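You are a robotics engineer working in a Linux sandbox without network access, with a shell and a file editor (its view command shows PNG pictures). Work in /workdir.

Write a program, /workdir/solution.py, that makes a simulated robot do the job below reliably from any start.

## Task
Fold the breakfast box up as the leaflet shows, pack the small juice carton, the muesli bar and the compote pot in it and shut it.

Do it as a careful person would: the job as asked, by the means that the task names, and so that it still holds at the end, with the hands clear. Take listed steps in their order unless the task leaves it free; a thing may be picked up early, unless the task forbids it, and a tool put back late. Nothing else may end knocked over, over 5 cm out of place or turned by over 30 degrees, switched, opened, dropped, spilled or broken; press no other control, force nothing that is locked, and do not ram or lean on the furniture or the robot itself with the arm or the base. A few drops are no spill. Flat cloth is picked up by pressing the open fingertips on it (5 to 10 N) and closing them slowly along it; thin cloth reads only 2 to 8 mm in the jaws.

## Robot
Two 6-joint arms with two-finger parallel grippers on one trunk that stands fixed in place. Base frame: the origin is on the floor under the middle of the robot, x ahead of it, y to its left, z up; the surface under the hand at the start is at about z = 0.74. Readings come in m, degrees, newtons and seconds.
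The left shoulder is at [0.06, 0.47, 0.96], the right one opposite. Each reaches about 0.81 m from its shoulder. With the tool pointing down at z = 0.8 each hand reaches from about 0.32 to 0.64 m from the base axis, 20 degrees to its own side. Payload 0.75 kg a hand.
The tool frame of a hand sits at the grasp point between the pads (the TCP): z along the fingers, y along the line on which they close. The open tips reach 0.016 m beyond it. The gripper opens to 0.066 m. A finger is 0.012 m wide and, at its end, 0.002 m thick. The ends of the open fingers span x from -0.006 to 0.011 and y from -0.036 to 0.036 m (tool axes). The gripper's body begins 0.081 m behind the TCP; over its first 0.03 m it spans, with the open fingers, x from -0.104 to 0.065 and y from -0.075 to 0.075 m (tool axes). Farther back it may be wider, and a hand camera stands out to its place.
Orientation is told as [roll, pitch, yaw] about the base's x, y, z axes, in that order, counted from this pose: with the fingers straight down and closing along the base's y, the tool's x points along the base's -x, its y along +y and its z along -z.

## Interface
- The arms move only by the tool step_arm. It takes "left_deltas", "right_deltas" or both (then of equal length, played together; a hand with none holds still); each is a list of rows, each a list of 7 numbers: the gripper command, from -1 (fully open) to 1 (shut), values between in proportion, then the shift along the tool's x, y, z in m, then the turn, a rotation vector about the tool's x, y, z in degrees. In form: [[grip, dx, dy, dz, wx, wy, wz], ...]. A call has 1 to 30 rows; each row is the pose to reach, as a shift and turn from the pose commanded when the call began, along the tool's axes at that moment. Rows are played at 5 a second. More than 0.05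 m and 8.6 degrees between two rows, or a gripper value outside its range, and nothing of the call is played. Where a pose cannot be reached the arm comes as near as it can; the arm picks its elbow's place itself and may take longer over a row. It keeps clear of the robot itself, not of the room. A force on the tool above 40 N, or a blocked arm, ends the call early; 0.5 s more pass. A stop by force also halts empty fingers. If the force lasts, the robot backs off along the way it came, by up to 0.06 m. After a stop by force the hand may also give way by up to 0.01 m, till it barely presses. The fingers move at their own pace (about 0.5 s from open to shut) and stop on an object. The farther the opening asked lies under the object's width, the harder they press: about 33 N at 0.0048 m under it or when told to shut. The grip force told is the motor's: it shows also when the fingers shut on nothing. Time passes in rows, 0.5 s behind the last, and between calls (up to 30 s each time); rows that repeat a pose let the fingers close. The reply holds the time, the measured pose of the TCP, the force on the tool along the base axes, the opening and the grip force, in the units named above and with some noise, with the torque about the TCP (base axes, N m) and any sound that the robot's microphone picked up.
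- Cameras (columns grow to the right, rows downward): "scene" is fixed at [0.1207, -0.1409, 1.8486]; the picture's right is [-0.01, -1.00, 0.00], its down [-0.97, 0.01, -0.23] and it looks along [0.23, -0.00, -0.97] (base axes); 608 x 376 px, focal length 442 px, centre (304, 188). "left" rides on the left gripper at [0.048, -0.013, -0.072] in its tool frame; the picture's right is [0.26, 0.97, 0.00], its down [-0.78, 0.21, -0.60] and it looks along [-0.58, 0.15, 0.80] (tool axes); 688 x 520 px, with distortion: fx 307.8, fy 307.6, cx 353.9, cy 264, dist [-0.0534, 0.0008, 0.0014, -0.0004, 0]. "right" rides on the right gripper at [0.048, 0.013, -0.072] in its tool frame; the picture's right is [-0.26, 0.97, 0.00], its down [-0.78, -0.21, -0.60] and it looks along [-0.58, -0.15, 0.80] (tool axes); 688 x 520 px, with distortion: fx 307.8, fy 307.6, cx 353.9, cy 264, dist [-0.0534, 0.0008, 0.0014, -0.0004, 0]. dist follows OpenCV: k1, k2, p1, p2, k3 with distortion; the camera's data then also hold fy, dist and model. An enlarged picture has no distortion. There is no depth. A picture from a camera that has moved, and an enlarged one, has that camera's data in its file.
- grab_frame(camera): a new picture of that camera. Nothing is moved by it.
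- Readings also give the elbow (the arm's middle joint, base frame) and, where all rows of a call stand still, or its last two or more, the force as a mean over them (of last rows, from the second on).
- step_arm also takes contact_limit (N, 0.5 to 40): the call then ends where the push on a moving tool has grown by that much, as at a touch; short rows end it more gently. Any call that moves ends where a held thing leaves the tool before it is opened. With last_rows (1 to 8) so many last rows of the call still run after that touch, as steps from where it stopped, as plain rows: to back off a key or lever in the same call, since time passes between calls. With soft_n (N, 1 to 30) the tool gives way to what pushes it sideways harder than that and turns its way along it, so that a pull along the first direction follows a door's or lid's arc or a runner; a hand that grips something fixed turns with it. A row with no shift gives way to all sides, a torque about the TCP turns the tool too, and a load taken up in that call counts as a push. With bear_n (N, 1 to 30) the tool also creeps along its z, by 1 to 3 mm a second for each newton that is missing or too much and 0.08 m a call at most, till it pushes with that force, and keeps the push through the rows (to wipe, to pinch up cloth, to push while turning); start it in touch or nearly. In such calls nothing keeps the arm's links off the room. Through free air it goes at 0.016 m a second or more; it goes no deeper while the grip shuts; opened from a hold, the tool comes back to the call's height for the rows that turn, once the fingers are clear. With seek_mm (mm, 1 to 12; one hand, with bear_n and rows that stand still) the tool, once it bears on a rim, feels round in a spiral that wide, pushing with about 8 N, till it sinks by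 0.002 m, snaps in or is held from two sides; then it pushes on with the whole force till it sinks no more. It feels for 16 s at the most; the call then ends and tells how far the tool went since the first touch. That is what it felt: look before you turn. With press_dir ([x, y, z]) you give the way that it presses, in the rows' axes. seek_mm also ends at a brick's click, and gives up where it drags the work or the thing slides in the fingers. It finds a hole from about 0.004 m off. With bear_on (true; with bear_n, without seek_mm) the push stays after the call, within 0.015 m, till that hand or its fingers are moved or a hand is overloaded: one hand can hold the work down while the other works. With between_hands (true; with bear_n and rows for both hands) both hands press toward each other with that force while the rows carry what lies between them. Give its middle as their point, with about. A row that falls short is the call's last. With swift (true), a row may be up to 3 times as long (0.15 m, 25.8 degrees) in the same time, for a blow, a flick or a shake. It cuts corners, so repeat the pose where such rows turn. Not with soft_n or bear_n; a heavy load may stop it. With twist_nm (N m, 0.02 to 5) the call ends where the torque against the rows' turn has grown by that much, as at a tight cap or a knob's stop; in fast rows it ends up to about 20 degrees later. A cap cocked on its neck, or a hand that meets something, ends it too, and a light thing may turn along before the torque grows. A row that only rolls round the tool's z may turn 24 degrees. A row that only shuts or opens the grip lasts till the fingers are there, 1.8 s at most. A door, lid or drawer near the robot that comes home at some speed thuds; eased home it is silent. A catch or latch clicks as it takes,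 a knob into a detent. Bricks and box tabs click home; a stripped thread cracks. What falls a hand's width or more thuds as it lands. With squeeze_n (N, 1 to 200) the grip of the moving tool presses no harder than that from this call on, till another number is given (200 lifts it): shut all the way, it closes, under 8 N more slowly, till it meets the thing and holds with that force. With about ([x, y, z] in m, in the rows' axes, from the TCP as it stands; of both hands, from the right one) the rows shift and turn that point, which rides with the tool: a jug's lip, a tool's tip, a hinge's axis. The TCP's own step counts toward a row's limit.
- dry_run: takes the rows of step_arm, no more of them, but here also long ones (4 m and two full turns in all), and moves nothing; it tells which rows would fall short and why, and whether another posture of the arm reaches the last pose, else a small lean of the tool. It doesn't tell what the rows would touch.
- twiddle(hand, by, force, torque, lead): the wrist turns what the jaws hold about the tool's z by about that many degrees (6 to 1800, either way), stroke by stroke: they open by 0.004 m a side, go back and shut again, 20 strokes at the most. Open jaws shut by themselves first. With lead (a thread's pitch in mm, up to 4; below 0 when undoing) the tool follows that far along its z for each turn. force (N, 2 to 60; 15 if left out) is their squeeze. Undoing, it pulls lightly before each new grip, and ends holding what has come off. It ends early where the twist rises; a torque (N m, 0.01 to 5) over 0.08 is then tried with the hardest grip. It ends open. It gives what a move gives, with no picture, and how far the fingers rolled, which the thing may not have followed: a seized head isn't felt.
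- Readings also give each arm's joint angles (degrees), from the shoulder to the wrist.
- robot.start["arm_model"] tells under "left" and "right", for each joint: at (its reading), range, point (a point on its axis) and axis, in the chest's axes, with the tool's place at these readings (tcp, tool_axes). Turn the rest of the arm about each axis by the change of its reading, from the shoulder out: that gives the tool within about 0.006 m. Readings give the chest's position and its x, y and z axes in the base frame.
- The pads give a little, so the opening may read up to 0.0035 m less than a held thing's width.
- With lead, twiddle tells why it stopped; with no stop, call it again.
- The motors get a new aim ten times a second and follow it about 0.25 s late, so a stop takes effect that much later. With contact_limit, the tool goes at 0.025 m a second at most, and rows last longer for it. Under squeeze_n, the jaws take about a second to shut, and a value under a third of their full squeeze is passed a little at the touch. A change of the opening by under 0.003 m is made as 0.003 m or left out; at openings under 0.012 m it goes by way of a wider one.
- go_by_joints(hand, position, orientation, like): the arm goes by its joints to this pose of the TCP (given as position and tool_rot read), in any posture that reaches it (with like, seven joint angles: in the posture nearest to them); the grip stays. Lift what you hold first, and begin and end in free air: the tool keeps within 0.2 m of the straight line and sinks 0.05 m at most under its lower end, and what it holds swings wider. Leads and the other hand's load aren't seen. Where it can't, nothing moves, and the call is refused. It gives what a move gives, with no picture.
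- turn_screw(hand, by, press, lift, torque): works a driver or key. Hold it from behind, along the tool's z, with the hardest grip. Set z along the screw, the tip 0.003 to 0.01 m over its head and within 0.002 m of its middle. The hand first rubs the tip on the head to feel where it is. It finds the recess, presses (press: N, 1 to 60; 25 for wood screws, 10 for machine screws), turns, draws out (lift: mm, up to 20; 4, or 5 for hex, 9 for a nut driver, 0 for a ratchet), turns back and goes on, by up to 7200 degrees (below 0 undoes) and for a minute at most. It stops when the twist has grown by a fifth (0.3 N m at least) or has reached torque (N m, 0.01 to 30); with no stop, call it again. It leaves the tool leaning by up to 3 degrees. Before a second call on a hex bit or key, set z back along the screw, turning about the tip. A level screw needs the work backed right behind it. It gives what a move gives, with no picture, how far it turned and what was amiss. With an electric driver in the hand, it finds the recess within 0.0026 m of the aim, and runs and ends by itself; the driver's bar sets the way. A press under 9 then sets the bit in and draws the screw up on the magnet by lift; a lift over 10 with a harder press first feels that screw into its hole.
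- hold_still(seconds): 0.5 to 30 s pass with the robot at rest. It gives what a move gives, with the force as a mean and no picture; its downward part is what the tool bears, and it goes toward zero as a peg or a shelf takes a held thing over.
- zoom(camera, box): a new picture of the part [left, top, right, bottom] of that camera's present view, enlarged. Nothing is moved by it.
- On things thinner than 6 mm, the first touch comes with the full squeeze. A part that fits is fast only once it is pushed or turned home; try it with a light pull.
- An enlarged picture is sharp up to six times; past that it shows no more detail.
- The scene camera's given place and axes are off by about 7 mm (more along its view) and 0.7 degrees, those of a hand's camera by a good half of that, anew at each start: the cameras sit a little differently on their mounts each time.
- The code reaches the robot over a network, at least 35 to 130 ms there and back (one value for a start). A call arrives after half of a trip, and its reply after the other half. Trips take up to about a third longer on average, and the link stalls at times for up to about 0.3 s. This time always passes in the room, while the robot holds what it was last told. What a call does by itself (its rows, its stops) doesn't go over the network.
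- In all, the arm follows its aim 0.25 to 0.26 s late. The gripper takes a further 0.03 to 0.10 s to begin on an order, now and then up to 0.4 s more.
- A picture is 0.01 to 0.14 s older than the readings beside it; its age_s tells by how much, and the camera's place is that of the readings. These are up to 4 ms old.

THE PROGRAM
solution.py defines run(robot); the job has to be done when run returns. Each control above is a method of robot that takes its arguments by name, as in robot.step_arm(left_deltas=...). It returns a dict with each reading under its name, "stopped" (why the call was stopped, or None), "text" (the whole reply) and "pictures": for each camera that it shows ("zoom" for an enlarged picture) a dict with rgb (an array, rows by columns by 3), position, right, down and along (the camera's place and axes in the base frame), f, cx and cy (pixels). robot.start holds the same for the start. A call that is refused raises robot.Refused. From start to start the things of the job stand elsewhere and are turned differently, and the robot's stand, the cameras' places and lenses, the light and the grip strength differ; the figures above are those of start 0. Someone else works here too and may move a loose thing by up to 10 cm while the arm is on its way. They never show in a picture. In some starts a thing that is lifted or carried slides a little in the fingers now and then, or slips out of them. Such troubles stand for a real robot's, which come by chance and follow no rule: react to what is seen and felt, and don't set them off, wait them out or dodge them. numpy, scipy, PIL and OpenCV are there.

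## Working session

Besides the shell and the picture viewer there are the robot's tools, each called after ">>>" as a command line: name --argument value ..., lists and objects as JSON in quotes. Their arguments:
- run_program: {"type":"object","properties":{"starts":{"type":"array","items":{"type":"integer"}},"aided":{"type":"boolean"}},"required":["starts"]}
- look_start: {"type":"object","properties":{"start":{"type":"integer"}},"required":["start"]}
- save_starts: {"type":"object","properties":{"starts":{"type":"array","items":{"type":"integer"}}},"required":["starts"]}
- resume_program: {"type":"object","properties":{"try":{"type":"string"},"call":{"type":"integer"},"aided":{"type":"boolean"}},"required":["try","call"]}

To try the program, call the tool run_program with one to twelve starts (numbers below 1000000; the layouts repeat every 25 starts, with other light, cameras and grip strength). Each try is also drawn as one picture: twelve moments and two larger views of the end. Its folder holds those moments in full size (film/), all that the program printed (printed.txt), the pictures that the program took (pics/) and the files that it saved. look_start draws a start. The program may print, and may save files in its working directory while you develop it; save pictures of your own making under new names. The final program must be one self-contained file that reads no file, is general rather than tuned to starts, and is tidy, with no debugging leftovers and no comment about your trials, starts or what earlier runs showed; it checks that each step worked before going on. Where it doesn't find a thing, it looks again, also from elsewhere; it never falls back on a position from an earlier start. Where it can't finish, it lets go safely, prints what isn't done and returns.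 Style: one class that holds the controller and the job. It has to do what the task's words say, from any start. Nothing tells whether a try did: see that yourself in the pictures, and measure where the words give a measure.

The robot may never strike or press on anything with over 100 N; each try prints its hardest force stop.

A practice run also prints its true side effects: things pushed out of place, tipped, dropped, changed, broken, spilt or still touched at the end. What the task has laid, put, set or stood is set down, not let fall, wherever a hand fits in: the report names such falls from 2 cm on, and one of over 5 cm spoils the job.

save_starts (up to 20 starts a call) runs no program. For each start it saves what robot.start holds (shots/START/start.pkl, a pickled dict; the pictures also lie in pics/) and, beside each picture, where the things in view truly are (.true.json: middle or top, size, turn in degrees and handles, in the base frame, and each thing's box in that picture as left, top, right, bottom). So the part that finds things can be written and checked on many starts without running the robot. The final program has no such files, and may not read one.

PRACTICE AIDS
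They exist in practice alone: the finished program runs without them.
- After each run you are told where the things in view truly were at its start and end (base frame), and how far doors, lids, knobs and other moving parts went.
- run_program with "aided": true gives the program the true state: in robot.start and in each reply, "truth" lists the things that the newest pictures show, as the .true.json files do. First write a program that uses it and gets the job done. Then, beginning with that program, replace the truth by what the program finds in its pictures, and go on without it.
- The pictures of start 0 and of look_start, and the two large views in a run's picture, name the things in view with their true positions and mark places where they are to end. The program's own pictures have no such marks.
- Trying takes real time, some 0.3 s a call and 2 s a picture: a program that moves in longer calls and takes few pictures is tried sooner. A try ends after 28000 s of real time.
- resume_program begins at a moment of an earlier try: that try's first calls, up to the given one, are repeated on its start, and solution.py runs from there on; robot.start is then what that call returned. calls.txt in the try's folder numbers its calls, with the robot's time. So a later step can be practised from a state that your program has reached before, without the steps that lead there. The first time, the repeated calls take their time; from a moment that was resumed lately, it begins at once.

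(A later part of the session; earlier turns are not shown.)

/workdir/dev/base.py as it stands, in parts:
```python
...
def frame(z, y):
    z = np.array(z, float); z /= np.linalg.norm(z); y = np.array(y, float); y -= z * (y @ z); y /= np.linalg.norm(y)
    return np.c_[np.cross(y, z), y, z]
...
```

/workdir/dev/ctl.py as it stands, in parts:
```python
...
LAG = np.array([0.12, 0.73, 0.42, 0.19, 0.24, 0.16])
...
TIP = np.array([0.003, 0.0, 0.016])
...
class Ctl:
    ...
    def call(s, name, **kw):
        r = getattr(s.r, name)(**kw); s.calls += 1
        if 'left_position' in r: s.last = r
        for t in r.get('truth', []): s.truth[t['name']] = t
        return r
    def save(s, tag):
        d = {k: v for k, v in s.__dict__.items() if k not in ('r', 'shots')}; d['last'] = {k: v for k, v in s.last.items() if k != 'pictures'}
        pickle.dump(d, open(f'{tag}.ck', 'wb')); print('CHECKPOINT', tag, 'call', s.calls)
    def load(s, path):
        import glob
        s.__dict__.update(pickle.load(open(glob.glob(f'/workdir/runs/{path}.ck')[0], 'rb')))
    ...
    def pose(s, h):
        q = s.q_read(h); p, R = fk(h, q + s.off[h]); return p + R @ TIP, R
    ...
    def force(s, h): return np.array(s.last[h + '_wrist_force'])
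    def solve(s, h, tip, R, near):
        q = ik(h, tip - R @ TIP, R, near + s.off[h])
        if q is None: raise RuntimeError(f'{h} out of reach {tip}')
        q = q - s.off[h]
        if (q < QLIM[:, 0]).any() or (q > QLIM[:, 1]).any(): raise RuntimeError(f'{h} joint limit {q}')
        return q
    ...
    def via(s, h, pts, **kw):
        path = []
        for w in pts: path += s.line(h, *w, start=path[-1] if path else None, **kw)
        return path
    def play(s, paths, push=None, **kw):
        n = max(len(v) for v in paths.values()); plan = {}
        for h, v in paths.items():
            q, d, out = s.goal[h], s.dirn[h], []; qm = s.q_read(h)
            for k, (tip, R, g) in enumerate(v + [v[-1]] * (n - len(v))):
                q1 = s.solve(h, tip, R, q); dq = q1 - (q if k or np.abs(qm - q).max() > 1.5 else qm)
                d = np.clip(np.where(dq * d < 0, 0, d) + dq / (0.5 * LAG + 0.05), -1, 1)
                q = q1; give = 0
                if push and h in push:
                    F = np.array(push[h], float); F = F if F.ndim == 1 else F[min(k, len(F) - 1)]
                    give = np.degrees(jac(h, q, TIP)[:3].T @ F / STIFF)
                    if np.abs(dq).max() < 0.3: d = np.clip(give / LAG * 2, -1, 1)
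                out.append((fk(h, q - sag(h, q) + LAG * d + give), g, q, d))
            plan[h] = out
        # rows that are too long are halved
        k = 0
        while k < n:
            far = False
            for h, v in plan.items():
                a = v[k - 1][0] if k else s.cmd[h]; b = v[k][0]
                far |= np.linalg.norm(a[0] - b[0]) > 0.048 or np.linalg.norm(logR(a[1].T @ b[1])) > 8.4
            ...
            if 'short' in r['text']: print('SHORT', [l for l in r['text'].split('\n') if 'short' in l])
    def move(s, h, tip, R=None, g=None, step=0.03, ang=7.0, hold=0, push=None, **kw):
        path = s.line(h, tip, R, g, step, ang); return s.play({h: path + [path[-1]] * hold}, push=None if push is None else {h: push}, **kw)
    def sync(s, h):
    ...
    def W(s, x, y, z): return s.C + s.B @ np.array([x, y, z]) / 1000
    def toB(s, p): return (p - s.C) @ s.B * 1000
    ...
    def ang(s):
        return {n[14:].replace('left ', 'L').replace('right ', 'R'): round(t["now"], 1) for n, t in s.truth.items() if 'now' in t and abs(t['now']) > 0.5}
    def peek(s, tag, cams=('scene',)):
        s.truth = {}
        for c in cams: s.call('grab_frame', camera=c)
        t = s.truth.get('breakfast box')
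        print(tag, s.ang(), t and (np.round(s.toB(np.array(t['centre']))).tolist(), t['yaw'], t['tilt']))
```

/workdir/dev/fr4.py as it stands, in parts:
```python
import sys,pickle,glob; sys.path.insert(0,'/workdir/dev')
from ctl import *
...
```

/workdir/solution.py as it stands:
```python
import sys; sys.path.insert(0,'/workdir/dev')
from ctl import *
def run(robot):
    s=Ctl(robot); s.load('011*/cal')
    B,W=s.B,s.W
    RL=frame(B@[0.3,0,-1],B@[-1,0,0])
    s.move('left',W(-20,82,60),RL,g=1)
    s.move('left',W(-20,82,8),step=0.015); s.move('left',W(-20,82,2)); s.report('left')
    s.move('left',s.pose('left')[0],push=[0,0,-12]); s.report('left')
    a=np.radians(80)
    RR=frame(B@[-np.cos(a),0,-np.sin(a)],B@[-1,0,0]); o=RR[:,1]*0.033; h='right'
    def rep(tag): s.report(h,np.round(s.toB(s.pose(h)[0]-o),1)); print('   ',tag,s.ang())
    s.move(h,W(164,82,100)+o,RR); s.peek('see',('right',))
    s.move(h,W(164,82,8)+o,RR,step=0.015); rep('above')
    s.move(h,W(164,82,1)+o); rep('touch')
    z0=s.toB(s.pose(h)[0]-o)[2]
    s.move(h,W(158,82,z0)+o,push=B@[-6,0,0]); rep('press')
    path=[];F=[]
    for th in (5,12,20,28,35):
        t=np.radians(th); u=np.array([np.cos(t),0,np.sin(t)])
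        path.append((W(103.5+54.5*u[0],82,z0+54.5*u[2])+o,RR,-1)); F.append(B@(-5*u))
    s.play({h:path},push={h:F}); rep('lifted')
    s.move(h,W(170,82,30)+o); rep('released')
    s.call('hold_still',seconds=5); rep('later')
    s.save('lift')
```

>>> resume_program --try "011_start14" --call 29 --aided true

```text
start 14: the program ran to its end; ended at 68 s after 12 calls; force stops 0; side effects: takeaway back is still touched; picture: runs/014_start14/film.png
truly, at the start (base frame, m): breakfast box middle [0.292, 0.058, 0.741], turned -88.0 degrees; small juice carton middle [0.486, -0.257, 0.756], turned 114.0 degrees; breakfast box inside top [0.296, 0.058, 0.742], turned -88.0 degrees; muesli bar middle [0.459, 0.269, 0.749], turned 77.0 degrees; compote pot middle [0.666, -0.156, 0.757], turned 39.0 degrees; breakfast box right outer wall middle [0.297, -0.077, 0.741], turned to 0.0 degrees (shut 90.0, open 0.0); breakfast box right wall top middle [0.298, -0.108, 0.741], turned to 0.0 degrees (shut 90.0, open 0.0); breakfast box left outer wall middle [0.288, 0.193, 0.741], turned to 0.0 degrees (shut 90.0, open 0.0); breakfast box right inner wall middle [0.299, -0.139, 0.741], turned to 0.0 degrees (shut 90.0, open 0.0); breakfast box right front ear middle [0.211, -0.074, 0.741], turned to -0.0 degrees (shut 90.0, open 0.0); breakfast box left back ear middle [0.374, 0.19, 0.741], turned to 0.0 degrees (shut 90.0, open 0.0); breakfast box left wall top middle [0.287, 0.224, 0.741], turned to 0.0 degrees (shut 90.0, open 0.0); breakfast box left inner wall middle [0.286, 0.255, 0.741], turned to 0.0 degrees (shut 90.0, open 0.0); breakfast box right back ear middle [0.383, -0.069, 0.741], turned to 0.0 degrees (shut 90.0, open 0.0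); breakfast box left front ear middle [0.202, 0.184, 0.741], turned to -0.0 degrees (shut 90.0, open 0.0); breakfast box back wall middle [0.38, 0.061, 0.741], turned to -0.0 degrees (shut 90.0, open 0.0)
truly, at the end (base frame, m): breakfast box middle [0.292, 0.058, 0.741], turned -88.0 degrees; small juice carton middle [0.486, -0.257, 0.756], turned 114.0 degrees; breakfast box inside top [0.296, 0.058, 0.742], turned -88.0 degrees; muesli bar middle [0.459, 0.269, 0.749], turned 77.0 degrees; compote pot middle [0.666, -0.156, 0.757], turned 39.0 degrees; breakfast box back wall middle [0.38, 0.061, 0.741], turned to -0.0 degrees (shut 90.0, open 0.0); breakfast box right back ear middle [0.382, -0.068, 0.741], turned to 0.0 degrees (shut 90.0, open 0.0); breakfast box lid middle [0.466, 0.064, 0.741], turned to 0.0 degrees (shut 90.0, open 0.0); breakfast box right outer wall middle [0.297, -0.077, 0.741], turned to 0.0 degrees (shut 90.0, open 0.0); breakfast box right wall top middle [0.298, -0.108, 0.741], turned to -0.0 degrees (shut 90.0, open 0.0); breakfast box right lid wing middle [0.472, -0.056, 0.741], turned to 0.0 degrees (shut 90.0, open 0.0); breakfast box left back ear middle [0.374, 0.19, 0.741], turned to 0.0 degrees (shut 90.0, open 0.0); breakfast box right inner wall middle [0.299, -0.139, 0.741], turned to -0.0 degrees (shut 90.0, open 0.0); breakfast box left lid wing middle [0.464, 0.183, 0.741], turned to 0.0 degrees (shut 90.0, open 0.0); breakfast box left outer wall middle [0.288, 0.193, 0.741], turned to 0.0 degrees (shut 90.0, open 0.0); breakfast box left wall top middle [0.287, 0.224, 0.741], turned to -0.0 degrees (shut 90.0, open 0.0)
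truly, parts that move: breakfast box right outer wall turns from 90 (shut) to 0 (open) degrees: 0 at the start, 0 to 0 on the way, 0 at the end; breakfast box right wall top turns from 90 (shut) to 0 (open) degrees: 0 at the start, 0 to 0 on the way, -0 at the end; breakfast box left outer wall turns from 90 (shut) to 0 (open) degrees: 0 at the start, 0 to 0 on the way, 0 at the end; breakfast box right inner wall turns from 90 (shut) to 0 (open) degrees: 0 at the start, 0 to 0 on the way, -0 at the end; breakfast box right front ear turns from 90 (shut) to 0 (open) degrees: -0 at the start, -0 to -0 on the way, -0 at the end; breakfast box left back ear turns from 90 (shut) to 0 (open) degrees: 0 at the start, 0 to 0 on the way, 0 at the end; breakfast box left wall top turns from 90 (shut) to 0 (open) degrees: 0 at the start, 0 to 0 on the way, -0 at the end; breakfast box left inner wall turns from 90 (shut) to 0 (open) degrees: 0 at the start, 0 to 0 on the way, 0 at the end
 l tipB [-19.3  81.5   2.9] err [ 0.7 -0.5  0.9] rot [-0.1  0.  -0. ] F [ 0. -0.  5.] w 0.0
 l tipB [-19.4  81.5   2.6] err [-0.1  0.  -0.2] rot [-0.1  0.   0.1] F [ 2.  1. 18.] w 0.0
see {} ([-0.0, -1.0, 1.0], -88.0, 0)
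[165.4  81.8   8.1] r tipB [132.9  81.8  13.8] err [ 1.4 -0.2  0.1] rot [ 0.1 -0.2 -0.1] F [-1.  1.  4.] w 0.0659
    above {}
[163.8  81.2   1.9] r tipB [131.3  81.2   7.7] err [-0.2 -0.8  0.9] rot [0.2 0.2 0.1] F [ 8. -8.  4.] w 0.0659
    touch {}
[143.9  75.1   8.3] r tipB [111.4  75.1  14. ] err [-14.1  -6.9   6.4] rot [ 1.5 -0.3  0.7] F [ 8. -8.  3.] w 0.0659
    press {}
[140.9  74.5  30.4] r tipB [108.4  74.5  36.1] err [-7.3 -7.5 -2.8] rot [0.3 0.3 0.2] F [-0.  1. -7.] w 0.0659
    lifted {}
[170.8  83.2  28.8] r tipB [138.3  83.2  34.6] err [ 0.8  1.2 -1.2] rot [-0.1 -0.  -0. ] F [-10.  11.  -6.] w 0.0659
    released {}
[171.1  82.8  29.2] r tipB [138.6  82.8  34.9] err [ 1.1  0.8 -0.8] rot [ 0.   0.1 -0.1] F [-11.  11.  -5.] w 0.0659
    later {}
CHECKPOINT lift call 41
```

```bash
cd /workdir; python3 - <<'E'
s=open('solution.py').read()
s=s.replace("""    s.move(h,W(164,82,1)+o); rep('touch')
    z0=s.toB(s.pose(h)[0]-o)[2]
    s.move(h,W(158,82,z0)+o,push=B@[-6,0,0]); rep('press')
""","""    s.move(h,W(162,82,0)+o,push=[0,0,-4]); rep('touch')
    z0=s.toB(s.pose(h)[0]-o)[2]
    s.move(h,W(158,82,z0)+o,push=B@[-5,0,-4]); rep('press')
    s.play({h:[(W(157.5,82,z0)+o,RR,-1)]*3},push={h:[B@[-6,0,-3],B@[-6,0,-2],B@[-6,0,-1]]}); rep('press')
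""")
open('solution.py','w').write(s)
E
```

```text
(no output)
```

>>> resume_program --try "011_start14" --call 29 --aided true

```text
start 14: the program ran to its end; ended at 69 s after 13 calls; force stops 0; side effects: takeaway back is still touched; picture: runs/015_start14/film.png
truly, at the start (base frame, m): breakfast box middle [0.292, 0.058, 0.741], turned -88.0 degrees; small juice carton middle [0.486, -0.257, 0.756], turned 114.0 degrees; breakfast box inside top [0.296, 0.058, 0.742], turned -88.0 degrees; muesli bar middle [0.459, 0.269, 0.749], turned 77.0 degrees; compote pot middle [0.666, -0.156, 0.757], turned 39.0 degrees; breakfast box right outer wall middle [0.297, -0.077, 0.741], turned to 0.0 degrees (shut 90.0, open 0.0); breakfast box right wall top middle [0.298, -0.108, 0.741], turned to 0.0 degrees (shut 90.0, open 0.0); breakfast box left outer wall middle [0.288, 0.193, 0.741], turned to 0.0 degrees (shut 90.0, open 0.0); breakfast box right inner wall middle [0.299, -0.139, 0.741], turned to 0.0 degrees (shut 90.0, open 0.0); breakfast box right front ear middle [0.211, -0.074, 0.741], turned to -0.0 degrees (shut 90.0, open 0.0); breakfast box left back ear middle [0.374, 0.19, 0.741], turned to 0.0 degrees (shut 90.0, open 0.0); breakfast box left wall top middle [0.287, 0.224, 0.741], turned to 0.0 degrees (shut 90.0, open 0.0); breakfast box left inner wall middle [0.286, 0.255, 0.741], turned to 0.0 degrees (shut 90.0, open 0.0); breakfast box right back ear middle [0.383, -0.069, 0.741], turned to 0.0 degrees (shut 90.0, open 0.0); breakfast box left front ear middle [0.202, 0.184, 0.741], turned to -0.0 degrees (shut 90.0, open 0.0); breakfast box back wall middle [0.38, 0.061, 0.741], turned to -0.0 degrees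 (shut 90.0, open 0.0)
truly, at the end (base frame, m): breakfast box middle [0.292, 0.058, 0.741], turned -88.0 degrees; small juice carton middle [0.486, -0.257, 0.756], turned 114.0 degrees; breakfast box inside top [0.296, 0.058, 0.742], turned -88.0 degrees; muesli bar middle [0.459, 0.269, 0.749], turned 77.0 degrees; compote pot middle [0.666, -0.156, 0.757], turned 39.0 degrees; breakfast box back wall middle [0.38, 0.061, 0.741], turned to 0.0 degrees (shut 90.0, open 0.0); breakfast box right back ear middle [0.382, -0.068, 0.742], turned to 2.6 degrees (shut 90.0, open 0.0); breakfast box lid middle [0.466, 0.064, 0.741], turned to 0.0 degrees (shut 90.0, open 0.0); breakfast box right outer wall middle [0.297, -0.077, 0.741], turned to 0.0 degrees (shut 90.0, open 0.0); breakfast box right wall top middle [0.298, -0.108, 0.741], turned to -0.0 degrees (shut 90.0, open 0.0); breakfast box right lid wing middle [0.472, -0.055, 0.741], turned to 0.0 degrees (shut 90.0, open 0.0); breakfast box left back ear middle [0.374, 0.19, 0.741], turned to 0.0 degrees (shut 90.0, open 0.0); breakfast box right inner wall middle [0.299, -0.139, 0.741], turned to -0.0 degrees (shut 90.0, open 0.0); breakfast box left lid wing middle [0.464, 0.183, 0.741], turned to 0.0 degrees (shut 90.0, open 0.0); breakfast box left outer wall middle [0.288, 0.193, 0.741], turned to 0.0 degrees (shut 90.0, open 0.0); breakfast box left wall top middle [0.287, 0.224, 0.741], turned to -0.0 degrees (shut 90.0, open 0.0)
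truly, parts that move: breakfast box right outer wall turns from 90 (shut) to 0 (open) degrees: 0 at the start, 0 to 0 on the way, 0 at the end; breakfast box right wall top turns from 90 (shut) to 0 (open) degrees: 0 at the start, 0 to 0 on the way, -0 at the end; breakfast box left outer wall turns from 90 (shut) to 0 (open) degrees: 0 at the start, 0 to 0 on the way, 0 at the end; breakfast box right inner wall turns from 90 (shut) to 0 (open) degrees: 0 at the start, 0 to 0 on the way, -0 at the end; breakfast box right front ear turns from 90 (shut) to 0 (open) degrees: -0 at the start, -0 to -0 on the way, -0 at the end; breakfast box left back ear turns from 90 (shut) to 0 (open) degrees: 0 at the start, 0 to 0 on the way, 0 at the end; breakfast box left wall top turns from 90 (shut) to 0 (open) degrees: 0 at the start, 0 to 0 on the way, -0 at the end; breakfast box left inner wall turns from 90 (shut) to 0 (open) degrees: 0 at the start, 0 to 0 on the way, 0 at the end
 l tipB [-19.3  81.5   2.9] err [ 0.7 -0.5  0.9] rot [-0.1  0.  -0. ] F [ 0. -0.  5.] w 0.0
 l tipB [-19.4  81.5   2.6] err [-0.1  0.  -0.2] rot [ 0.  -0.1 -0. ] F [ 1. -0. 18.] w 0.0
see {} ([-0.0, -1.0, 1.0], -88.0, 0)
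[164.7  82.1   8.3] r tipB [132.2  82.1  14. ] err [0.7 0.1 0.3] rot [ 0.1 -0.1 -0.4] F [-2.  2.  3.] w 0.0659
    above {}
[166.2  80.9   0.9] r tipB [133.8  80.9   6.6] err [ 4.2 -1.1  0.9] rot [-0.4  0.4 -0.9] F [ 16. -14.  18.] w 0.0659
    touch {}
[162.1  82.6   1.1] r tipB [129.6  82.6   6.8] err [4.1 0.6 0.2] rot [-0.3  0.8 -1.5] F [ 17. -11.  11.] w 0.0659
    press {}
[156.7  82.9   1.4] r tipB [124.2  82.9   7.2] err [-0.8  0.9  0.5] rot [ 0.5  0.3 -0.6] F [13. -6. -3.] w 0.0659
    press {}
[139.6  73.8  29.1] r tipB [107.1  73.8  34.8] err [-8.5 -8.2 -3. ] rot [0.2 0.4 0.7] F [-1.  1. -6.] w 0.0659
    lifted {'Rback ear': 2.6}
[171.1  83.6  30.1] r tipB [138.6  83.6  35.9] err [1.1 1.6 0.1] rot [-0.1 -0.  -0. ] F [-10.  10.  -5.] w 0.0659
    released {'Rback ear': 2.6}
[171.4  83.2  30. ] r tipB [138.9  83.2  35.8] err [1.4 1.2 0. ] rot [-0.1  0.1 -0.1] F [-10.  11.  -5.] w 0.0659
    later {'Rback ear': 2.6}
CHECKPOINT lift call 42
```

```bash
cd /workdir; cat > solution.py <<'E'
import sys; sys.path.insert(0,'/workdir/dev')
from ctl import *
def run(robot):
    s=Ctl(robot); s.load('015*/lift')
    B,W=s.B,s.W; h='right'
    a=np.radians(65)
    RR=frame(B@[-np.cos(a),0,-np.sin(a)],B@[-1,0,0]); o=RR[:,1]*0.033
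    def rep(tag): p=s.toB(s.pose(h)[0]-o); print(tag,np.round(p,1),np.round(s.force(h)@B),s.ang())
    s.move(h,W(166,82,10)+o,RR); s.peek('see',('right',))
    s.move(h,W(163,82,0)+o,push=[0,0,-2]); rep('touch')
    s.move(h,W(155,82,1)+o,push=B@[-3,0,-2],step=0.002); rep('in')
    s.move(h,W(150,82,6)+o,step=0.002); rep('in')
    def arc(th,r=45): t=np.radians(th); return W(103.5+r*np.cos(t)+2*np.sin(t),82,1+r*np.sin(t))+o
    for th in (10,20,30,45):
        s.move(h,arc(th),step=0.005); rep(f'at {th}')
        s.move(h,arc(5),step=0.005); rep('  back')
    s.move(h,W(175,82,10)+o); rep('out')
    a=np.radians(45); RR=frame(B@[-np.cos(a),0,-np.sin(a)],B@[-1,0,0]); o=0
    s.move(h,W(175,82,20),RR,g=1,hold=2); s.move(h,W(170,82,6)); s.move(h,arc(6)); s.peek('see',('right',))
    cur=6
    for th in (45,60,75,90,105,120,135):
        s.play({h:s.via(h,[(arc(t),) for t in np.linspace(cur,th,6)])}); rep(f'at {th}')
        cur=max(6,th-75)
        s.play({h:s.via(h,[(arc(t),) for t in np.linspace(th,cur,6)])}); rep('  back')
        if th in (90,135): s.call('hold_still',seconds=10); rep('  later'); s.peek('see',('right','scene'))
    s.save('ear')
E
```

```text
(no output)
```

>>> resume_program --try "015_start14" --call 42 --aided true

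```text
start 14: the program ran to its end; ended at 136 s after 38 calls; force stops 0; side effects: takeaway back is still touched; picture: runs/016_start14/film.png
truly, at the start (base frame, m): breakfast box middle [0.292, 0.058, 0.741], turned -88.0 degrees; small juice carton middle [0.486, -0.257, 0.756], turned 114.0 degrees; breakfast box inside top [0.296, 0.058, 0.742], turned -88.0 degrees; muesli bar middle [0.459, 0.269, 0.749], turned 77.0 degrees; compote pot middle [0.666, -0.156, 0.757], turned 39.0 degrees; breakfast box right outer wall middle [0.297, -0.077, 0.741], turned to 0.0 degrees (shut 90.0, open 0.0); breakfast box right wall top middle [0.298, -0.108, 0.741], turned to 0.0 degrees (shut 90.0, open 0.0); breakfast box left outer wall middle [0.288, 0.193, 0.741], turned to 0.0 degrees (shut 90.0, open 0.0); breakfast box right inner wall middle [0.299, -0.139, 0.741], turned to 0.0 degrees (shut 90.0, open 0.0); breakfast box right front ear middle [0.211, -0.074, 0.741], turned to -0.0 degrees (shut 90.0, open 0.0); breakfast box left back ear middle [0.374, 0.19, 0.741], turned to 0.0 degrees (shut 90.0, open 0.0); breakfast box left wall top middle [0.287, 0.224, 0.741], turned to 0.0 degrees (shut 90.0, open 0.0); breakfast box left inner wall middle [0.286, 0.255, 0.741], turned to 0.0 degrees (shut 90.0, open 0.0); breakfast box right back ear middle [0.383, -0.069, 0.741], turned to 0.0 degrees (shut 90.0, open 0.0); breakfast box left front ear middle [0.202, 0.184, 0.741], turned to -0.0 degrees (shut 90.0, open 0.0); breakfast box back wall middle [0.38, 0.061, 0.741], turned to -0.0 degrees (shut 90.0, open 0.0)
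truly, at the end (base frame, m): breakfast box middle [0.292, 0.058, 0.741], turned -88.0 degrees; small juice carton middle [0.486, -0.257, 0.756], turned 114.0 degrees; breakfast box inside top [0.296, 0.059, 0.742], turned -88.0 degrees; muesli bar middle [0.459, 0.269, 0.749], turned 77.0 degrees; compote pot middle [0.666, -0.156, 0.757], turned 39.0 degrees; breakfast box back wall middle [0.38, 0.061, 0.741], turned to -0.0 degrees (shut 90.0, open 0.0); breakfast box right back ear middle [0.382, -0.052, 0.765], turned to 66.8 degrees (shut 90.0, open 0.0); breakfast box lid middle [0.466, 0.064, 0.741], turned to 0.0 degrees (shut 90.0, open 0.0); breakfast box right outer wall middle [0.297, -0.077, 0.741], turned to 0.0 degrees (shut 90.0, open 0.0); breakfast box right wall top middle [0.298, -0.108, 0.741], turned to -0.0 degrees (shut 90.0, open 0.0); breakfast box right lid wing middle [0.472, -0.055, 0.741], turned to 0.1 degrees (shut 90.0, open 0.0); breakfast box left back ear middle [0.374, 0.19, 0.741], turned to 0.0 degrees (shut 90.0, open 0.0); breakfast box right inner wall middle [0.299, -0.139, 0.741], turned to -0.0 degrees (shut 90.0, open 0.0); breakfast box left lid wing middle [0.464, 0.184, 0.741], turned to 0.0 degrees (shut 90.0, open 0.0); breakfast box left outer wall middle [0.288, 0.193, 0.741], turned to 0.0 degrees (shut 90.0, open 0.0); breakfast box left wall top middle [0.287, 0.225, 0.741], turned to -0.0 degrees (shut 90.0, open 0.0)
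truly, parts that move: breakfast box right outer wall turns from 90 (shut) to 0 (open) degrees: 0 at the start, 0 to 0 on the way, 0 at the end; breakfast box right wall top turns from 90 (shut) to 0 (open) degrees: 0 at the start, 0 to 0 on the way, -0 at the end; breakfast box left outer wall turns from 90 (shut) to 0 (open) degrees: 0 at the start, 0 to 0 on the way, 0 at the end; breakfast box right inner wall turns from 90 (shut) to 0 (open) degrees: 0 at the start, 0 to 0 on the way, -0 at the end; breakfast box right front ear turns from 90 (shut) to 0 (open) degrees: -0 at the start, -0 to -0 on the way, -0 at the end; breakfast box left back ear turns from 90 (shut) to 0 (open) degrees: 0 at the start, 0 to 0 on the way, 0 at the end; breakfast box left wall top turns from 90 (shut) to 0 (open) degrees: 0 at the start, 0 to 0 on the way, -0 at the end; breakfast box left inner wall turns from 90 (shut) to 0 (open) degrees: 0 at the start, 0 to 0 on the way, 0 at the end
see {'Rback ear': 2.6} ([-0.0, -1.0, 1.0], -88.0, 0)
touch [165.9  81.2   1.7] [ 12. -10.  14.] {'Rback ear': 2.6}
in [156.1  82.3   1.7] [11. -8.  6.] {'Rback ear': 2.6}
in [155.1  84.2   4.4] [ 7. -4. -3.] {'Rback ear': 7.3}
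at 10 [154.7  84.5   6.2] [ 5. -2. -4.] {'Rback ear': 9.3}
  back [152.6  87.2   7.1] [2. 2. 4.] {'Rback ear': 13.8}
at 20 [149.9  85.2  15.1] [-1.  2. -8.] {'Rback ear': 22.8}
  back [150.   83.8   6.7] [-1.  3.  4.] {'Rback ear': 15.9}
at 30 [145.2  81.4  21.1] [-1.  0. -7.] {'Rback ear': 32.0}
  back [148.9  82.1   6. ] [-2.  1.  5.] {'Rback ear': 17.1}
at 45 [138.7  81.8  30.5] [ 1.  0. -8.] {'Rback ear': 43.7}
  back [147.5  81.8   5.6] [-2.  2.  3.] {'Rback ear': 19.2}
out [175.8  82.9   8.5] [-8. 11. -6.] {'Rback ear': 19.2}
see {'Rback ear': 16.6} ([-0.0, -1.0, 1.0], -88.0, 0)
at 45 [138.4  82.6  31. ] [ 2. -0. -7.] {'Rback ear': 44.9}
  back [150.7  82.4   5.7] [ 4. -6.  6.] {'Rback ear': 20.3}
at 60 [129.1  82.3  37.3] [ 2.  1. -7.] {'Rback ear': 57.2}
  back [147.4  82.3   6.8] [ 1. -0.  4.] {'Rback ear': 26.3}
at 75 [119.7  83.4  41.1] [ 4. -3. -1.] {'Rback ear': 69.1}
  back [148.7  82.8   5.6] [ 2. -3.  5.] {'Rback ear': 32.5}
at 90 [105.5  84.2  47.1] [ 7. -7.  4.] {'Rback ear': 88.4}
  back [146.5  81.4  12.9] [-2.  1.  2.] {'Rback ear': 43.0}
  later [146.4  81.5  12.8] [-1.  2.  3.] {'Rback ear': 43.0}
see {'Rback ear': 43.0} ([-0.0, -1.0, 1.0], -88.0, 0)
at 105 [94.  83.4 43.8] [ 8. -8.  4.] {'Rback ear': 103.2}
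  back [142.7  80.7  23.3] [-1.  1.  3.] {'Rback ear': 51.1}
at 120 [83.5 81.8 40.9] [ 7. -8.  4.] {'Rback ear': 117.0}
  back [137.1  82.1  34.3] [-2.  1.  4.] {'Rback ear': 58.5}
at 135 [73.9 83.7 34.1] [ 7. -6.  6.] {'Rback ear': 132.2}
  back [127.2  82.1  38.4] [-6.  8. -8.] {'Rback ear': 67.0}
  later [127.2  81.8  38.6] [-6.  7. -7.] {'Rback ear': 66.8}
see {'Rback ear': 66.8} ([-0.0, -1.0, 1.0], -88.0, 0)
CHECKPOINT ear call 80
```

```bash
cd /workdir
cat > solution.py <<'E'
import sys; sys.path.insert(0,'/workdir/dev')
from ctl import *
def run(robot):
    s=Ctl(robot); s.load('016*/ear')
    B,W=s.B,s.W; h='right'
    def rep(tag): p=s.toB(s.pose(h)[0]); print(tag,np.round(p,1),np.round(s.force(h)@B),s.ang())
    def arc(th,r=45): t=np.radians(th); return W(103.5+r*np.cos(t)+2*np.sin(t),82,1+r*np.sin(t))
    s.peek('see',('right',))
    a=np.radians(65); RR=frame(B@[-np.cos(a),0,-np.sin(a)],B@[-1,0,0])
    s.move(h,arc(60),RR)
    cur=60
    for th in (150,165,175,185):
        s.play({h:s.via(h,[(arc(t,40),) for t in np.linspace(cur,th,8)])}); rep(f'at {th}')
        s.play({h:s.via(h,[(arc(t,40),) for t in np.linspace(th,cur,8)])}); rep('  back')
    s.move(h,W(130,82,80)); s.move(h,W(80,82,80),frame(B@[-0.1,0,-1],B@[-1,0,0])); s.move(h,W(80,82,42)); rep('inside')
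    for x in (100,105,110,115,120,128,135):
        s.move(h,W(x,82,42-max(0,x-115)*0.6),step=0.01); rep(f'rev {x}')
        s.move(h,W(85,82,42),step=0.01); rep('  back')
    s.peek('see',('right','scene'))
E
```

```text
(no output)
```

>>> resume_program --try "016_start14" --call 80 --aided true

```text
start 14: the program ran to its end; ended at 178 s after 29 calls; force stops 0; side effects: takeaway back is still touched; picture: runs/017_start14/film.png
truly, at the start (base frame, m): breakfast box middle [0.292, 0.058, 0.741], turned -88.0 degrees; small juice carton middle [0.486, -0.257, 0.756], turned 114.0 degrees; breakfast box inside top [0.296, 0.058, 0.742], turned -88.0 degrees; muesli bar middle [0.459, 0.269, 0.749], turned 77.0 degrees; compote pot middle [0.666, -0.156, 0.757], turned 39.0 degrees; breakfast box right outer wall middle [0.297, -0.077, 0.741], turned to 0.0 degrees (shut 90.0, open 0.0); breakfast box right wall top middle [0.298, -0.108, 0.741], turned to 0.0 degrees (shut 90.0, open 0.0); breakfast box left outer wall middle [0.288, 0.193, 0.741], turned to 0.0 degrees (shut 90.0, open 0.0); breakfast box right inner wall middle [0.299, -0.139, 0.741], turned to 0.0 degrees (shut 90.0, open 0.0); breakfast box right front ear middle [0.211, -0.074, 0.741], turned to -0.0 degrees (shut 90.0, open 0.0); breakfast box left back ear middle [0.374, 0.19, 0.741], turned to 0.0 degrees (shut 90.0, open 0.0); breakfast box left wall top middle [0.287, 0.224, 0.741], turned to 0.0 degrees (shut 90.0, open 0.0); breakfast box left inner wall middle [0.286, 0.255, 0.741], turned to 0.0 degrees (shut 90.0, open 0.0); breakfast box right back ear middle [0.383, -0.069, 0.741], turned to 0.0 degrees (shut 90.0, open 0.0); breakfast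 box left front ear middle [0.202, 0.184, 0.741], turned to -0.0 degrees (shut 90.0, open 0.0); breakfast box back wall middle [0.38, 0.061, 0.741], turned to -0.0 degrees (shut 90.0, open 0.0)
truly, at the end (base frame, m): breakfast box middle [0.293, 0.059, 0.741], turned -88.0 degrees; small juice carton middle [0.486, -0.257, 0.756], turned 114.0 degrees; breakfast box inside top [0.297, 0.059, 0.742], turned -88.0 degrees; muesli bar middle [0.459, 0.269, 0.749], turned 77.0 degrees; compote pot middle [0.666, -0.156, 0.757], turned 39.0 degrees; breakfast box back wall middle [0.38, 0.062, 0.741], turned to -0.0 degrees (shut 90.0, open 0.0); breakfast box right back ear middle [0.383, -0.051, 0.765], turned to 68.5 degrees (shut 90.0, open 0.0); breakfast box lid middle [0.466, 0.065, 0.741], turned to 0.0 degrees (shut 90.0, open 0.0); breakfast box left back ear middle [0.374, 0.191, 0.741], turned to 0.0 degrees (shut 90.0, open 0.0); breakfast box right outer wall middle [0.298, -0.076, 0.741], turned to 0.0 degrees (shut 90.0, open 0.0); breakfast box right lid wing middle [0.473, -0.054, 0.741], turned to 0.1 degrees (shut 90.0, open 0.0); breakfast box right wall top middle [0.299, -0.107, 0.741], turned to -0.0 degrees (shut 90.0, open 0.0); breakfast box left lid wing middle [0.464, 0.185, 0.741], turned to 0.1 degrees (shut 90.0, open 0.0); breakfast box left outer wall middle [0.288, 0.194, 0.741], turned to 0.0 degrees (shut 90.0, open 0.0); breakfast box right inner wall middle [0.3, -0.138, 0.741], turned to -0.0 degrees (shut 90.0, open 0.0); breakfast box left wall top middle [0.287, 0.225, 0.741], turned to -0.0 degrees (shut 90.0, open 0.0)
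truly, parts that move: breakfast box right outer wall turns from 90 (shut) to 0 (open) degrees: 0 at the start, 0 to 0 on the way, 0 at the end; breakfast box right wall top turns from 90 (shut) to 0 (open) degrees: 0 at the start, 0 to 0 on the way, -0 at the end; breakfast box left outer wall turns from 90 (shut) to 0 (open) degrees: 0 at the start, 0 to 0 on the way, 0 at the end; breakfast box right inner wall turns from 90 (shut) to 0 (open) degrees: 0 at the start, 0 to 0 on the way, -0 at the end; breakfast box right front ear turns from 90 (shut) to 0 (open) degrees: -0 at the start, -0 to -0 on the way, -0 at the end; breakfast box left back ear turns from 90 (shut) to 0 (open) degrees: 0 at the start, 0 to 0 on the way, 0 at the end; breakfast box left wall top turns from 90 (shut) to 0 (open) degrees: 0 at the start, 0 to 0 on the way, -0 at the end; breakfast box left inner wall turns from 90 (shut) to 0 (open) degrees: 0 at the start, 0 to 0 on the way, 0 at the end
see {'Rback ear': 66.8} ([-0.0, -1.0, 1.0], -88.0, 0)
at 150 [70.1 83.6 22.6] [ 9. -8.  4.] {'Rback ear': 148.1}
  back [125.   81.9  34.3] [-10.  11.  -6.] {'Rback ear': 75.8}
at 165 [65.5 83.3 13.8] [ 9. -7.  4.] {'Rback ear': 163.0}
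  back [125.   82.3  35.1] [-9. 11. -7.] {'Rback ear': 84.3}
at 175 [65.1 83.4  7.8] [10. -8.  6.] {'Rback ear': 172.0}
  back [125.7  81.7  34.7] [-8. 10. -6.] {'Rback ear': 90.7}
at 185 [63.2 84.6  7.8] [ 18. -13.  18.] {'Rback ear': 172.0}
  back [124.5  82.1  33.3] [-9. 11. -6.] {'Rback ear': 95.2}
inside [79.5 82.9 43.7] [-2.  0.  4.] {'Rback ear': 95.2}
rev 100 [99.3 81.7 39.5] [-13.  12.  -5.] {'Rback ear': 81.4}
  back [83.8 82.5 43.2] [ 12. -10.   2.] {'Rback ear': 81.3}
rev 105 [105.2  81.7  40.4] [-14.  11.  -4.] {'Rback ear': 76.1}
  back [84.9 82.1 43.7] [ 13. -10.   2.] {'Rback ear': 75.8}
rev 110 [109.7  80.9  40.3] [-14.  11.  -5.] {'Rback ear': 71.9}
  back [84.8 81.7 43. ] [ 12. -10.   2.] {'Rback ear': 75.1}
rev 115 [114.5  81.7  40.2] [-13.  13.  -5.] {'Rback ear': 67.3}
  back [85.4 82.6 43.6] [ 12. -10.   2.] {'Rback ear': 75.1}
rev 120 [120.   80.8  37.7] [-13.  11.  -5.] {'Rback ear': 59.6}
  back [84.6 82.2 44.1] [ 12. -10.   2.] {'Rback ear': 75.1}
rev 128 [126.8  81.4  32. ] [-12.  10.  -5.] {'Rback ear': 47.3}
  back [85.1 81.1 42.9] [ 12. -10.   1.] {'Rback ear': 74.5}
rev 135 [134.1  81.5  27.9] [-12.  11.  -6.] {'Rback ear': 36.3}
  back [84.3 81.2 42.3] [12. -9.  2.] {'Rback ear': 68.5}
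see {'Rback ear': 68.5} ([-1.0, 0.0, 1.0], -88.0, 0)
```

```bash
cd /workdir
cat > solution.py <<'E'
import sys; sys.path.insert(0,'/workdir/dev')
from ctl import *
def run(robot):
    s=Ctl(robot); s.load('011*/cal')
    B,W=s.B,s.W; h='right'
    RL=frame(B@[0.3,0,-1],B@[-1,0,0])
    s.move('left',W(-20,82,60),RL,g=1)
    s.move('left',W(-20,82,8),step=0.015); s.move('left',W(-20,82,2))
    s.move('left',s.pose('left')[0],push=[0,0,-12])
    first=True
    for X,Y,L,name in ((158.3,82,54.8,'Rback ear'),(228,0,57,'Rinner wall')):
      for a,N,H in ((80,3,6),(80,6,6),(80,6,14),(80,3,14),(90,4,14),(70,4,14),(60,4,14),(50,4,14)):
        a_=np.radians(a); RR=frame(B@[-np.cos(a_),0,-np.sin(a_)],B@[-1,0,0]); o=RR[:,1]*0.033
        tip=lambda: s.toB(s.pose(h)[0]-o)
        s.move(h,W(X+5,Y,25)+o,RR,g=-1)
        s.peek('',('right',)) if a==80 and H==6 and N==3 else None
        s.move(h,W(X+5,Y,7)+o,step=0.015)
        s.move(h,W(X+4,Y,0)+o,push=[0,0,-4]); t0=tip(); z0=t0[2]
        s.play({h:[(W(X-2,Y,z0)+o,RR,-1)]*5},push={h:[B@[-N,0,f] for f in (-4,-3,-2,-1,-1)]}); t1=tip(); a1=s.ang()
        x1=t1[0]
        s.play({h:[(W(x1-z*z/2/L,Y,z0+z)+o,RR,-1) for z in np.linspace(H/3,H,3)]},push={h:B@[-N,0,0]}); t2=tip(); a2=s.ang()
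        s.move(h,W(X+8,Y,z0+H)+o); a3=s.ang()
        print(a,N,H,'|',t0.round(1),t1.round(1),t2.round(1),'|',list(a1.values()),list(a2.values()),list(a3.values()))
        RR=frame(B@[-np.cos(1.2),0,-np.sin(1.2)],B@[-1,0,0]); o=RR[:,1]*0.033
        s.move(h,W(X+8,Y,45)+o,RR); s.move(h,W(X-10,Y,45)+o); s.move(h,W(X-10,Y,2)+o,step=0.02,hold=1); s.move(h,W(X-10,Y,25)+o)
E
```

```text
(no output)
```

>>> resume_program --try "011_start14" --call 29 --aided true

```text
start 14: the program ran to its end; ended at 226 s after 166 calls; force stops 0; side effects: takeaway back is still touched; picture: runs/018_start14/film.png
truly, at the start (base frame, m): breakfast box middle [0.292, 0.058, 0.741], turned -88.0 degrees; small juice carton middle [0.486, -0.257, 0.756], turned 114.0 degrees; breakfast box inside top [0.296, 0.058, 0.742], turned -88.0 degrees; muesli bar middle [0.459, 0.269, 0.749], turned 77.0 degrees; compote pot middle [0.666, -0.156, 0.757], turned 39.0 degrees; breakfast box right outer wall middle [0.297, -0.077, 0.741], turned to 0.0 degrees (shut 90.0, open 0.0); breakfast box right wall top middle [0.298, -0.108, 0.741], turned to 0.0 degrees (shut 90.0, open 0.0); breakfast box left outer wall middle [0.288, 0.193, 0.741], turned to 0.0 degrees (shut 90.0, open 0.0); breakfast box right inner wall middle [0.299, -0.139, 0.741], turned to 0.0 degrees (shut 90.0, open 0.0); breakfast box right front ear middle [0.211, -0.074, 0.741], turned to -0.0 degrees (shut 90.0, open 0.0); breakfast box left back ear middle [0.374, 0.19, 0.741], turned to 0.0 degrees (shut 90.0, open 0.0); breakfast box left wall top middle [0.287, 0.224, 0.741], turned to 0.0 degrees (shut 90.0, open 0.0); breakfast box left inner wall middle [0.286, 0.255, 0.741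], turned to 0.0 degrees (shut 90.0, open 0.0); breakfast box right back ear middle [0.383, -0.069, 0.741], turned to 0.0 degrees (shut 90.0, open 0.0); breakfast box left front ear middle [0.202, 0.184, 0.741], turned to -0.0 degrees (shut 90.0, open 0.0); breakfast box back wall middle [0.38, 0.061, 0.741], turned to -0.0 degrees (shut 90.0, open 0.0)
truly, at the end (base frame, m): breakfast box middle [0.292, 0.06, 0.741], turned -88.0 degrees; small juice carton middle [0.486, -0.257, 0.756], turned 114.0 degrees; breakfast box inside top [0.296, 0.06, 0.742], turned -88.0 degrees; muesli bar middle [0.459, 0.269, 0.749], turned 77.0 degrees; compote pot middle [0.666, -0.156, 0.757], turned 39.0 degrees; breakfast box back wall middle [0.38, 0.063, 0.741], turned to -0.0 degrees (shut 90.0, open 0.0); breakfast box right inner wall middle [0.298, -0.137, 0.741], turned to 0.0 degrees (shut 90.0, open 0.0); breakfast box right wall top middle [0.297, -0.106, 0.741], turned to -0.0 degrees (shut 90.0, open 0.0); breakfast box right outer wall middle [0.296, -0.075, 0.741], turned to 0.0 degrees (shut 90.0, open 0.0); breakfast box lid middle [0.466, 0.065, 0.741], turned to 0.0 degrees (shut 90.0, open 0.0); breakfast box left back ear middle [0.374, 0.192, 0.741], turned to 0.0 degrees (shut 90.0, open 0.0); breakfast box right back ear middle [0.382, -0.067, 0.741], turned to 0.0 degrees (shut 90.0, open 0.0); breakfast box right front ear middle [0.21, -0.072, 0.741], turned to 0.0 degrees (shut 90.0, open 0.0); breakfast box left lid wing middle [0.464, 0.185, 0.741], turned to 0.1 degrees (shut 90.0, open 0.0); breakfast box left outer wall middle [0.288, 0.195, 0.741], turned to 0.0 degrees (shut 90.0, open 0.0); breakfast box left wall top middle [0.287, 0.226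, 0.741], turned to -0.0 degrees (shut 90.0, open 0.0)
truly, parts that move: breakfast box right outer wall turns from 90 (shut) to 0 (open) degrees: 0 at the start, 0 to 0.2 on the way, 0 at the end; breakfast box right wall top turns from 90 (shut) to 0 (open) degrees: 0 at the start, -0.1 to 5.4 on the way, -0 at the end; breakfast box left outer wall turns from 90 (shut) to 0 (open) degrees: 0 at the start, 0 to 0 on the way, 0 at the end; breakfast box right inner wall turns from 90 (shut) to 0 (open) degrees: 0 at the start, 0 to 6.1 on the way, 0 at the end; breakfast box right front ear turns from 90 (shut) to 0 (open) degrees: -0 at the start, -0 to -0 on the way, 0 at the end; breakfast box left back ear turns from 90 (shut) to 0 (open) degrees: 0 at the start, 0 to 0 on the way, 0 at the end; breakfast box left wall top turns from 90 (shut) to 0 (open) degrees: 0 at the start, 0 to 0 on the way, -0 at the end; breakfast box left inner wall turns from 90 (shut) to 0 (open) degrees: 0 at the start, 0 to 0 on the way, 0 at the end
 {} ([-0.0, -1.0, 1.0], -88.0, 0)
80 3 6 | [163.7  82.8   1.3] [157.2  83.4   1.7] [157.   83.1   2.6] | [] [1.1] [1.2]
80 6 6 | [163.5  82.4   1. ] [156.2  82.7   2.3] [156.   82.6   3.2] | [1.0] [2.1] [0.8]
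80 6 14 | [163.1  82.9   1.1] [156.   82.3   1.7] [154.5  81.9  13.7] | [] [13.4] []
80 3 14 | [163.8  81.6   1.1] [155.7  82.1   2.2] [146.5  77.8  16.7] | [] [1.3] [1.3]
90 4 14 | [162.8  82.7   2.3] [155.5  83.3   3.9] [142.2  75.9  17.4] | [2.3] [0.7] [0.7]
70 4 14 | [164.   81.7   1.3] [155.6  81.9   2.1] [144.5  77.   17. ] | [] [1.2] [1.2]
60 4 14 | [164.9  82.6   1.8] [155.4  82.3   2.6] [144.9  78.3  18.4] | [] [] []
50 4 14 | [165.5  82.9   2.1] [154.9  79.8   3.3] [153.6  79.9  13.2] | [] [11.1] []
 {} ([-2.0, -1.0, 1.0], -88.0, 0)
80 3 6 | [234.9  -2.5   0.7] [218.6  -0.9   5.1] [211.8   1.1   8.5] | [] [] []
80 6 6 | [234.   -0.2   1. ] [213.7   0.5   5.9] [202.2  -2.   12.3] | [] [] []
80 6 14 | [233.2  -0.3   1.1] [222.7   0.3   2.5] [220.6   0.8  14.3] | [] [6.1, 5.4] []
80 3 14 | [233.5   0.7   1.3] [219.1   0.6   4.2] [211.9  -0.8  16.8] | [] [] []
90 4 14 | [233.1  -0.8   2.4] [217.1  -1.9   4.5] [206.3  -2.2  18.8] | [] [] []
70 4 14 | [234.7  -2.2   1.3] [218.6  -1.    4.8] [210.7  -0.3  17.4] | [] [] []
60 4 14 | [235.1   0.9   1.5] [219.1  -0.8   5.4] [211.5  -0.3  17.9] | [] [] []
50 4 14 | [234.6  -1.    1.8] [221.1  -2.7   4.6] [215.6  -3.2  16.4] | [] [] []
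```

```bash
cd /workdir; python3 - <<'E'
s=open('dev/ctl.py').read()
s=s.replace("""                    if np.abs(dq).max() < 0.3: d = np.clip(give / LAG * 2, -1, 1)
""","""                if way and h in way:
                    u = np.array(way[h], float); u = u if u.ndim == 1 else u[min(k, len(u) - 1)]
                    if u.any(): d = np.clip(np.degrees(np.linalg.solve(jac(h, q, TIP), np.r_[u / np.linalg.norm(u), 0, 0, 0])) * 0.005 / (0.5 * LAG + 0.05), -1, 1)
""").replace("def play(s, paths, push=None, **kw):","def play(s, paths, push=None, way=None, **kw):")
s=s.replace("hold=0, push=None, **kw):","hold=0, push=None, way=None, **kw):").replace("push=None if push is None else {h: push}, **kw)","push=None if push is None else {h: push}, way=None if way is None else {h: way}, **kw)")
open('dev/ctl.py','w').write(s)
E
cat > solution.py <<'E'
import sys; sys.path.insert(0,'/workdir/dev')
from ctl import *
def run(robot):
    s=Ctl(robot); s.load('011*/cal')
    B,W=s.B,s.W; h='right'; Z=np.array([0,0,1.])
    RL=frame(B@[0.3,0,-1],B@[-1,0,0])
    s.move('left',W(-20,82,60),RL,g=1)
    s.move('left',W(-20,82,8),step=0.015); s.move('left',W(-20,82,2),push=[0,0,-15],way=-Z)
    for X,Y,L,name in ((158.3,82,54.8,'Rback ear'),(226,0,57,'Rinner wall')):
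      if Y==0:
        s.move('left',W(-20,82,30)); s.move('left',W(-20,0,30)); s.move('left',W(-20,0,8),step=0.015); s.move('left',W(-20,0,2),push=[0,0,-15],way=-Z)
      for i,(a,N,S,D,H) in enumerate(((80,6,10,4,10),(80,4,10,4,10),(80,8,10,4,10),(80,6,8,3,10),(90,6,10,4,10),(70,6,10,4,10),(60,6,10,4,10),(50,6,10,4,10),(80,6,10,4,30))):
        a_=np.radians(a); RR=frame(B@[-np.cos(a_),0,-np.sin(a_)],B@[-1,0,0]); o=RR[:,1]*0.033
        tip=lambda: s.toB(s.pose(h)[0]-o)
        s.move(h,W(X+5,Y,25)+o,RR,g=-1)
        s.peek('',('right',)) if i==0 else None
        s.move(h,W(X+5,Y,7)+o,step=0.015)
        s.move(h,W(X+4,Y,1)+o,push=[0,0,-3],way=-Z); t0=tip(); z0=t0[2]
        s.play({h:[(W(X-2,Y,z0)+o,RR,-1)]*2},push={h:[B@[-S/2,0,-D],B@[-S,0,-D]]},way={h:-B[:,0]}); t1=tip(); a1=s.ang()
        x1,y1=t1[:2]; zs=np.linspace(0,H,5)
        s.play({h:[(W(x1-z*z/2/L,y1,z0+z)+o,RR,-1) for z in zs]},push={h:[B@[-N,0,-2]]+[B@[-N*np.sqrt(1-(z/L)**2),0,-N*z/L] for z in zs[1:]]},way={h:[-B[:,0],[0,0,0]]}); t2=tip(); a2=s.ang()
        s.move(h,W(X+8,Y,z0+H)+o); a3=s.ang()
        print(a,N,S,D,H,'|',t0.round(1),t1.round(1),t2.round(1),'|',list(a1.values()),list(a2.values()),list(a3.values()))
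        if H>20: s.move(h,W(X+20,Y,70)+o); break
        RR=frame(B@[-np.cos(1.2),0,-np.sin(1.2)],B@[-1,0,0]); o=RR[:,1]*0.033
        s.move(h,W(X+8,Y,45)+o,RR); s.move(h,W(X-10,Y,45)+o); s.move(h,W(X-10,Y,2)+o,step=0.02,hold=1); s.move(h,W(X-10,Y,25)+o)
E
```

```text
(no output)
```

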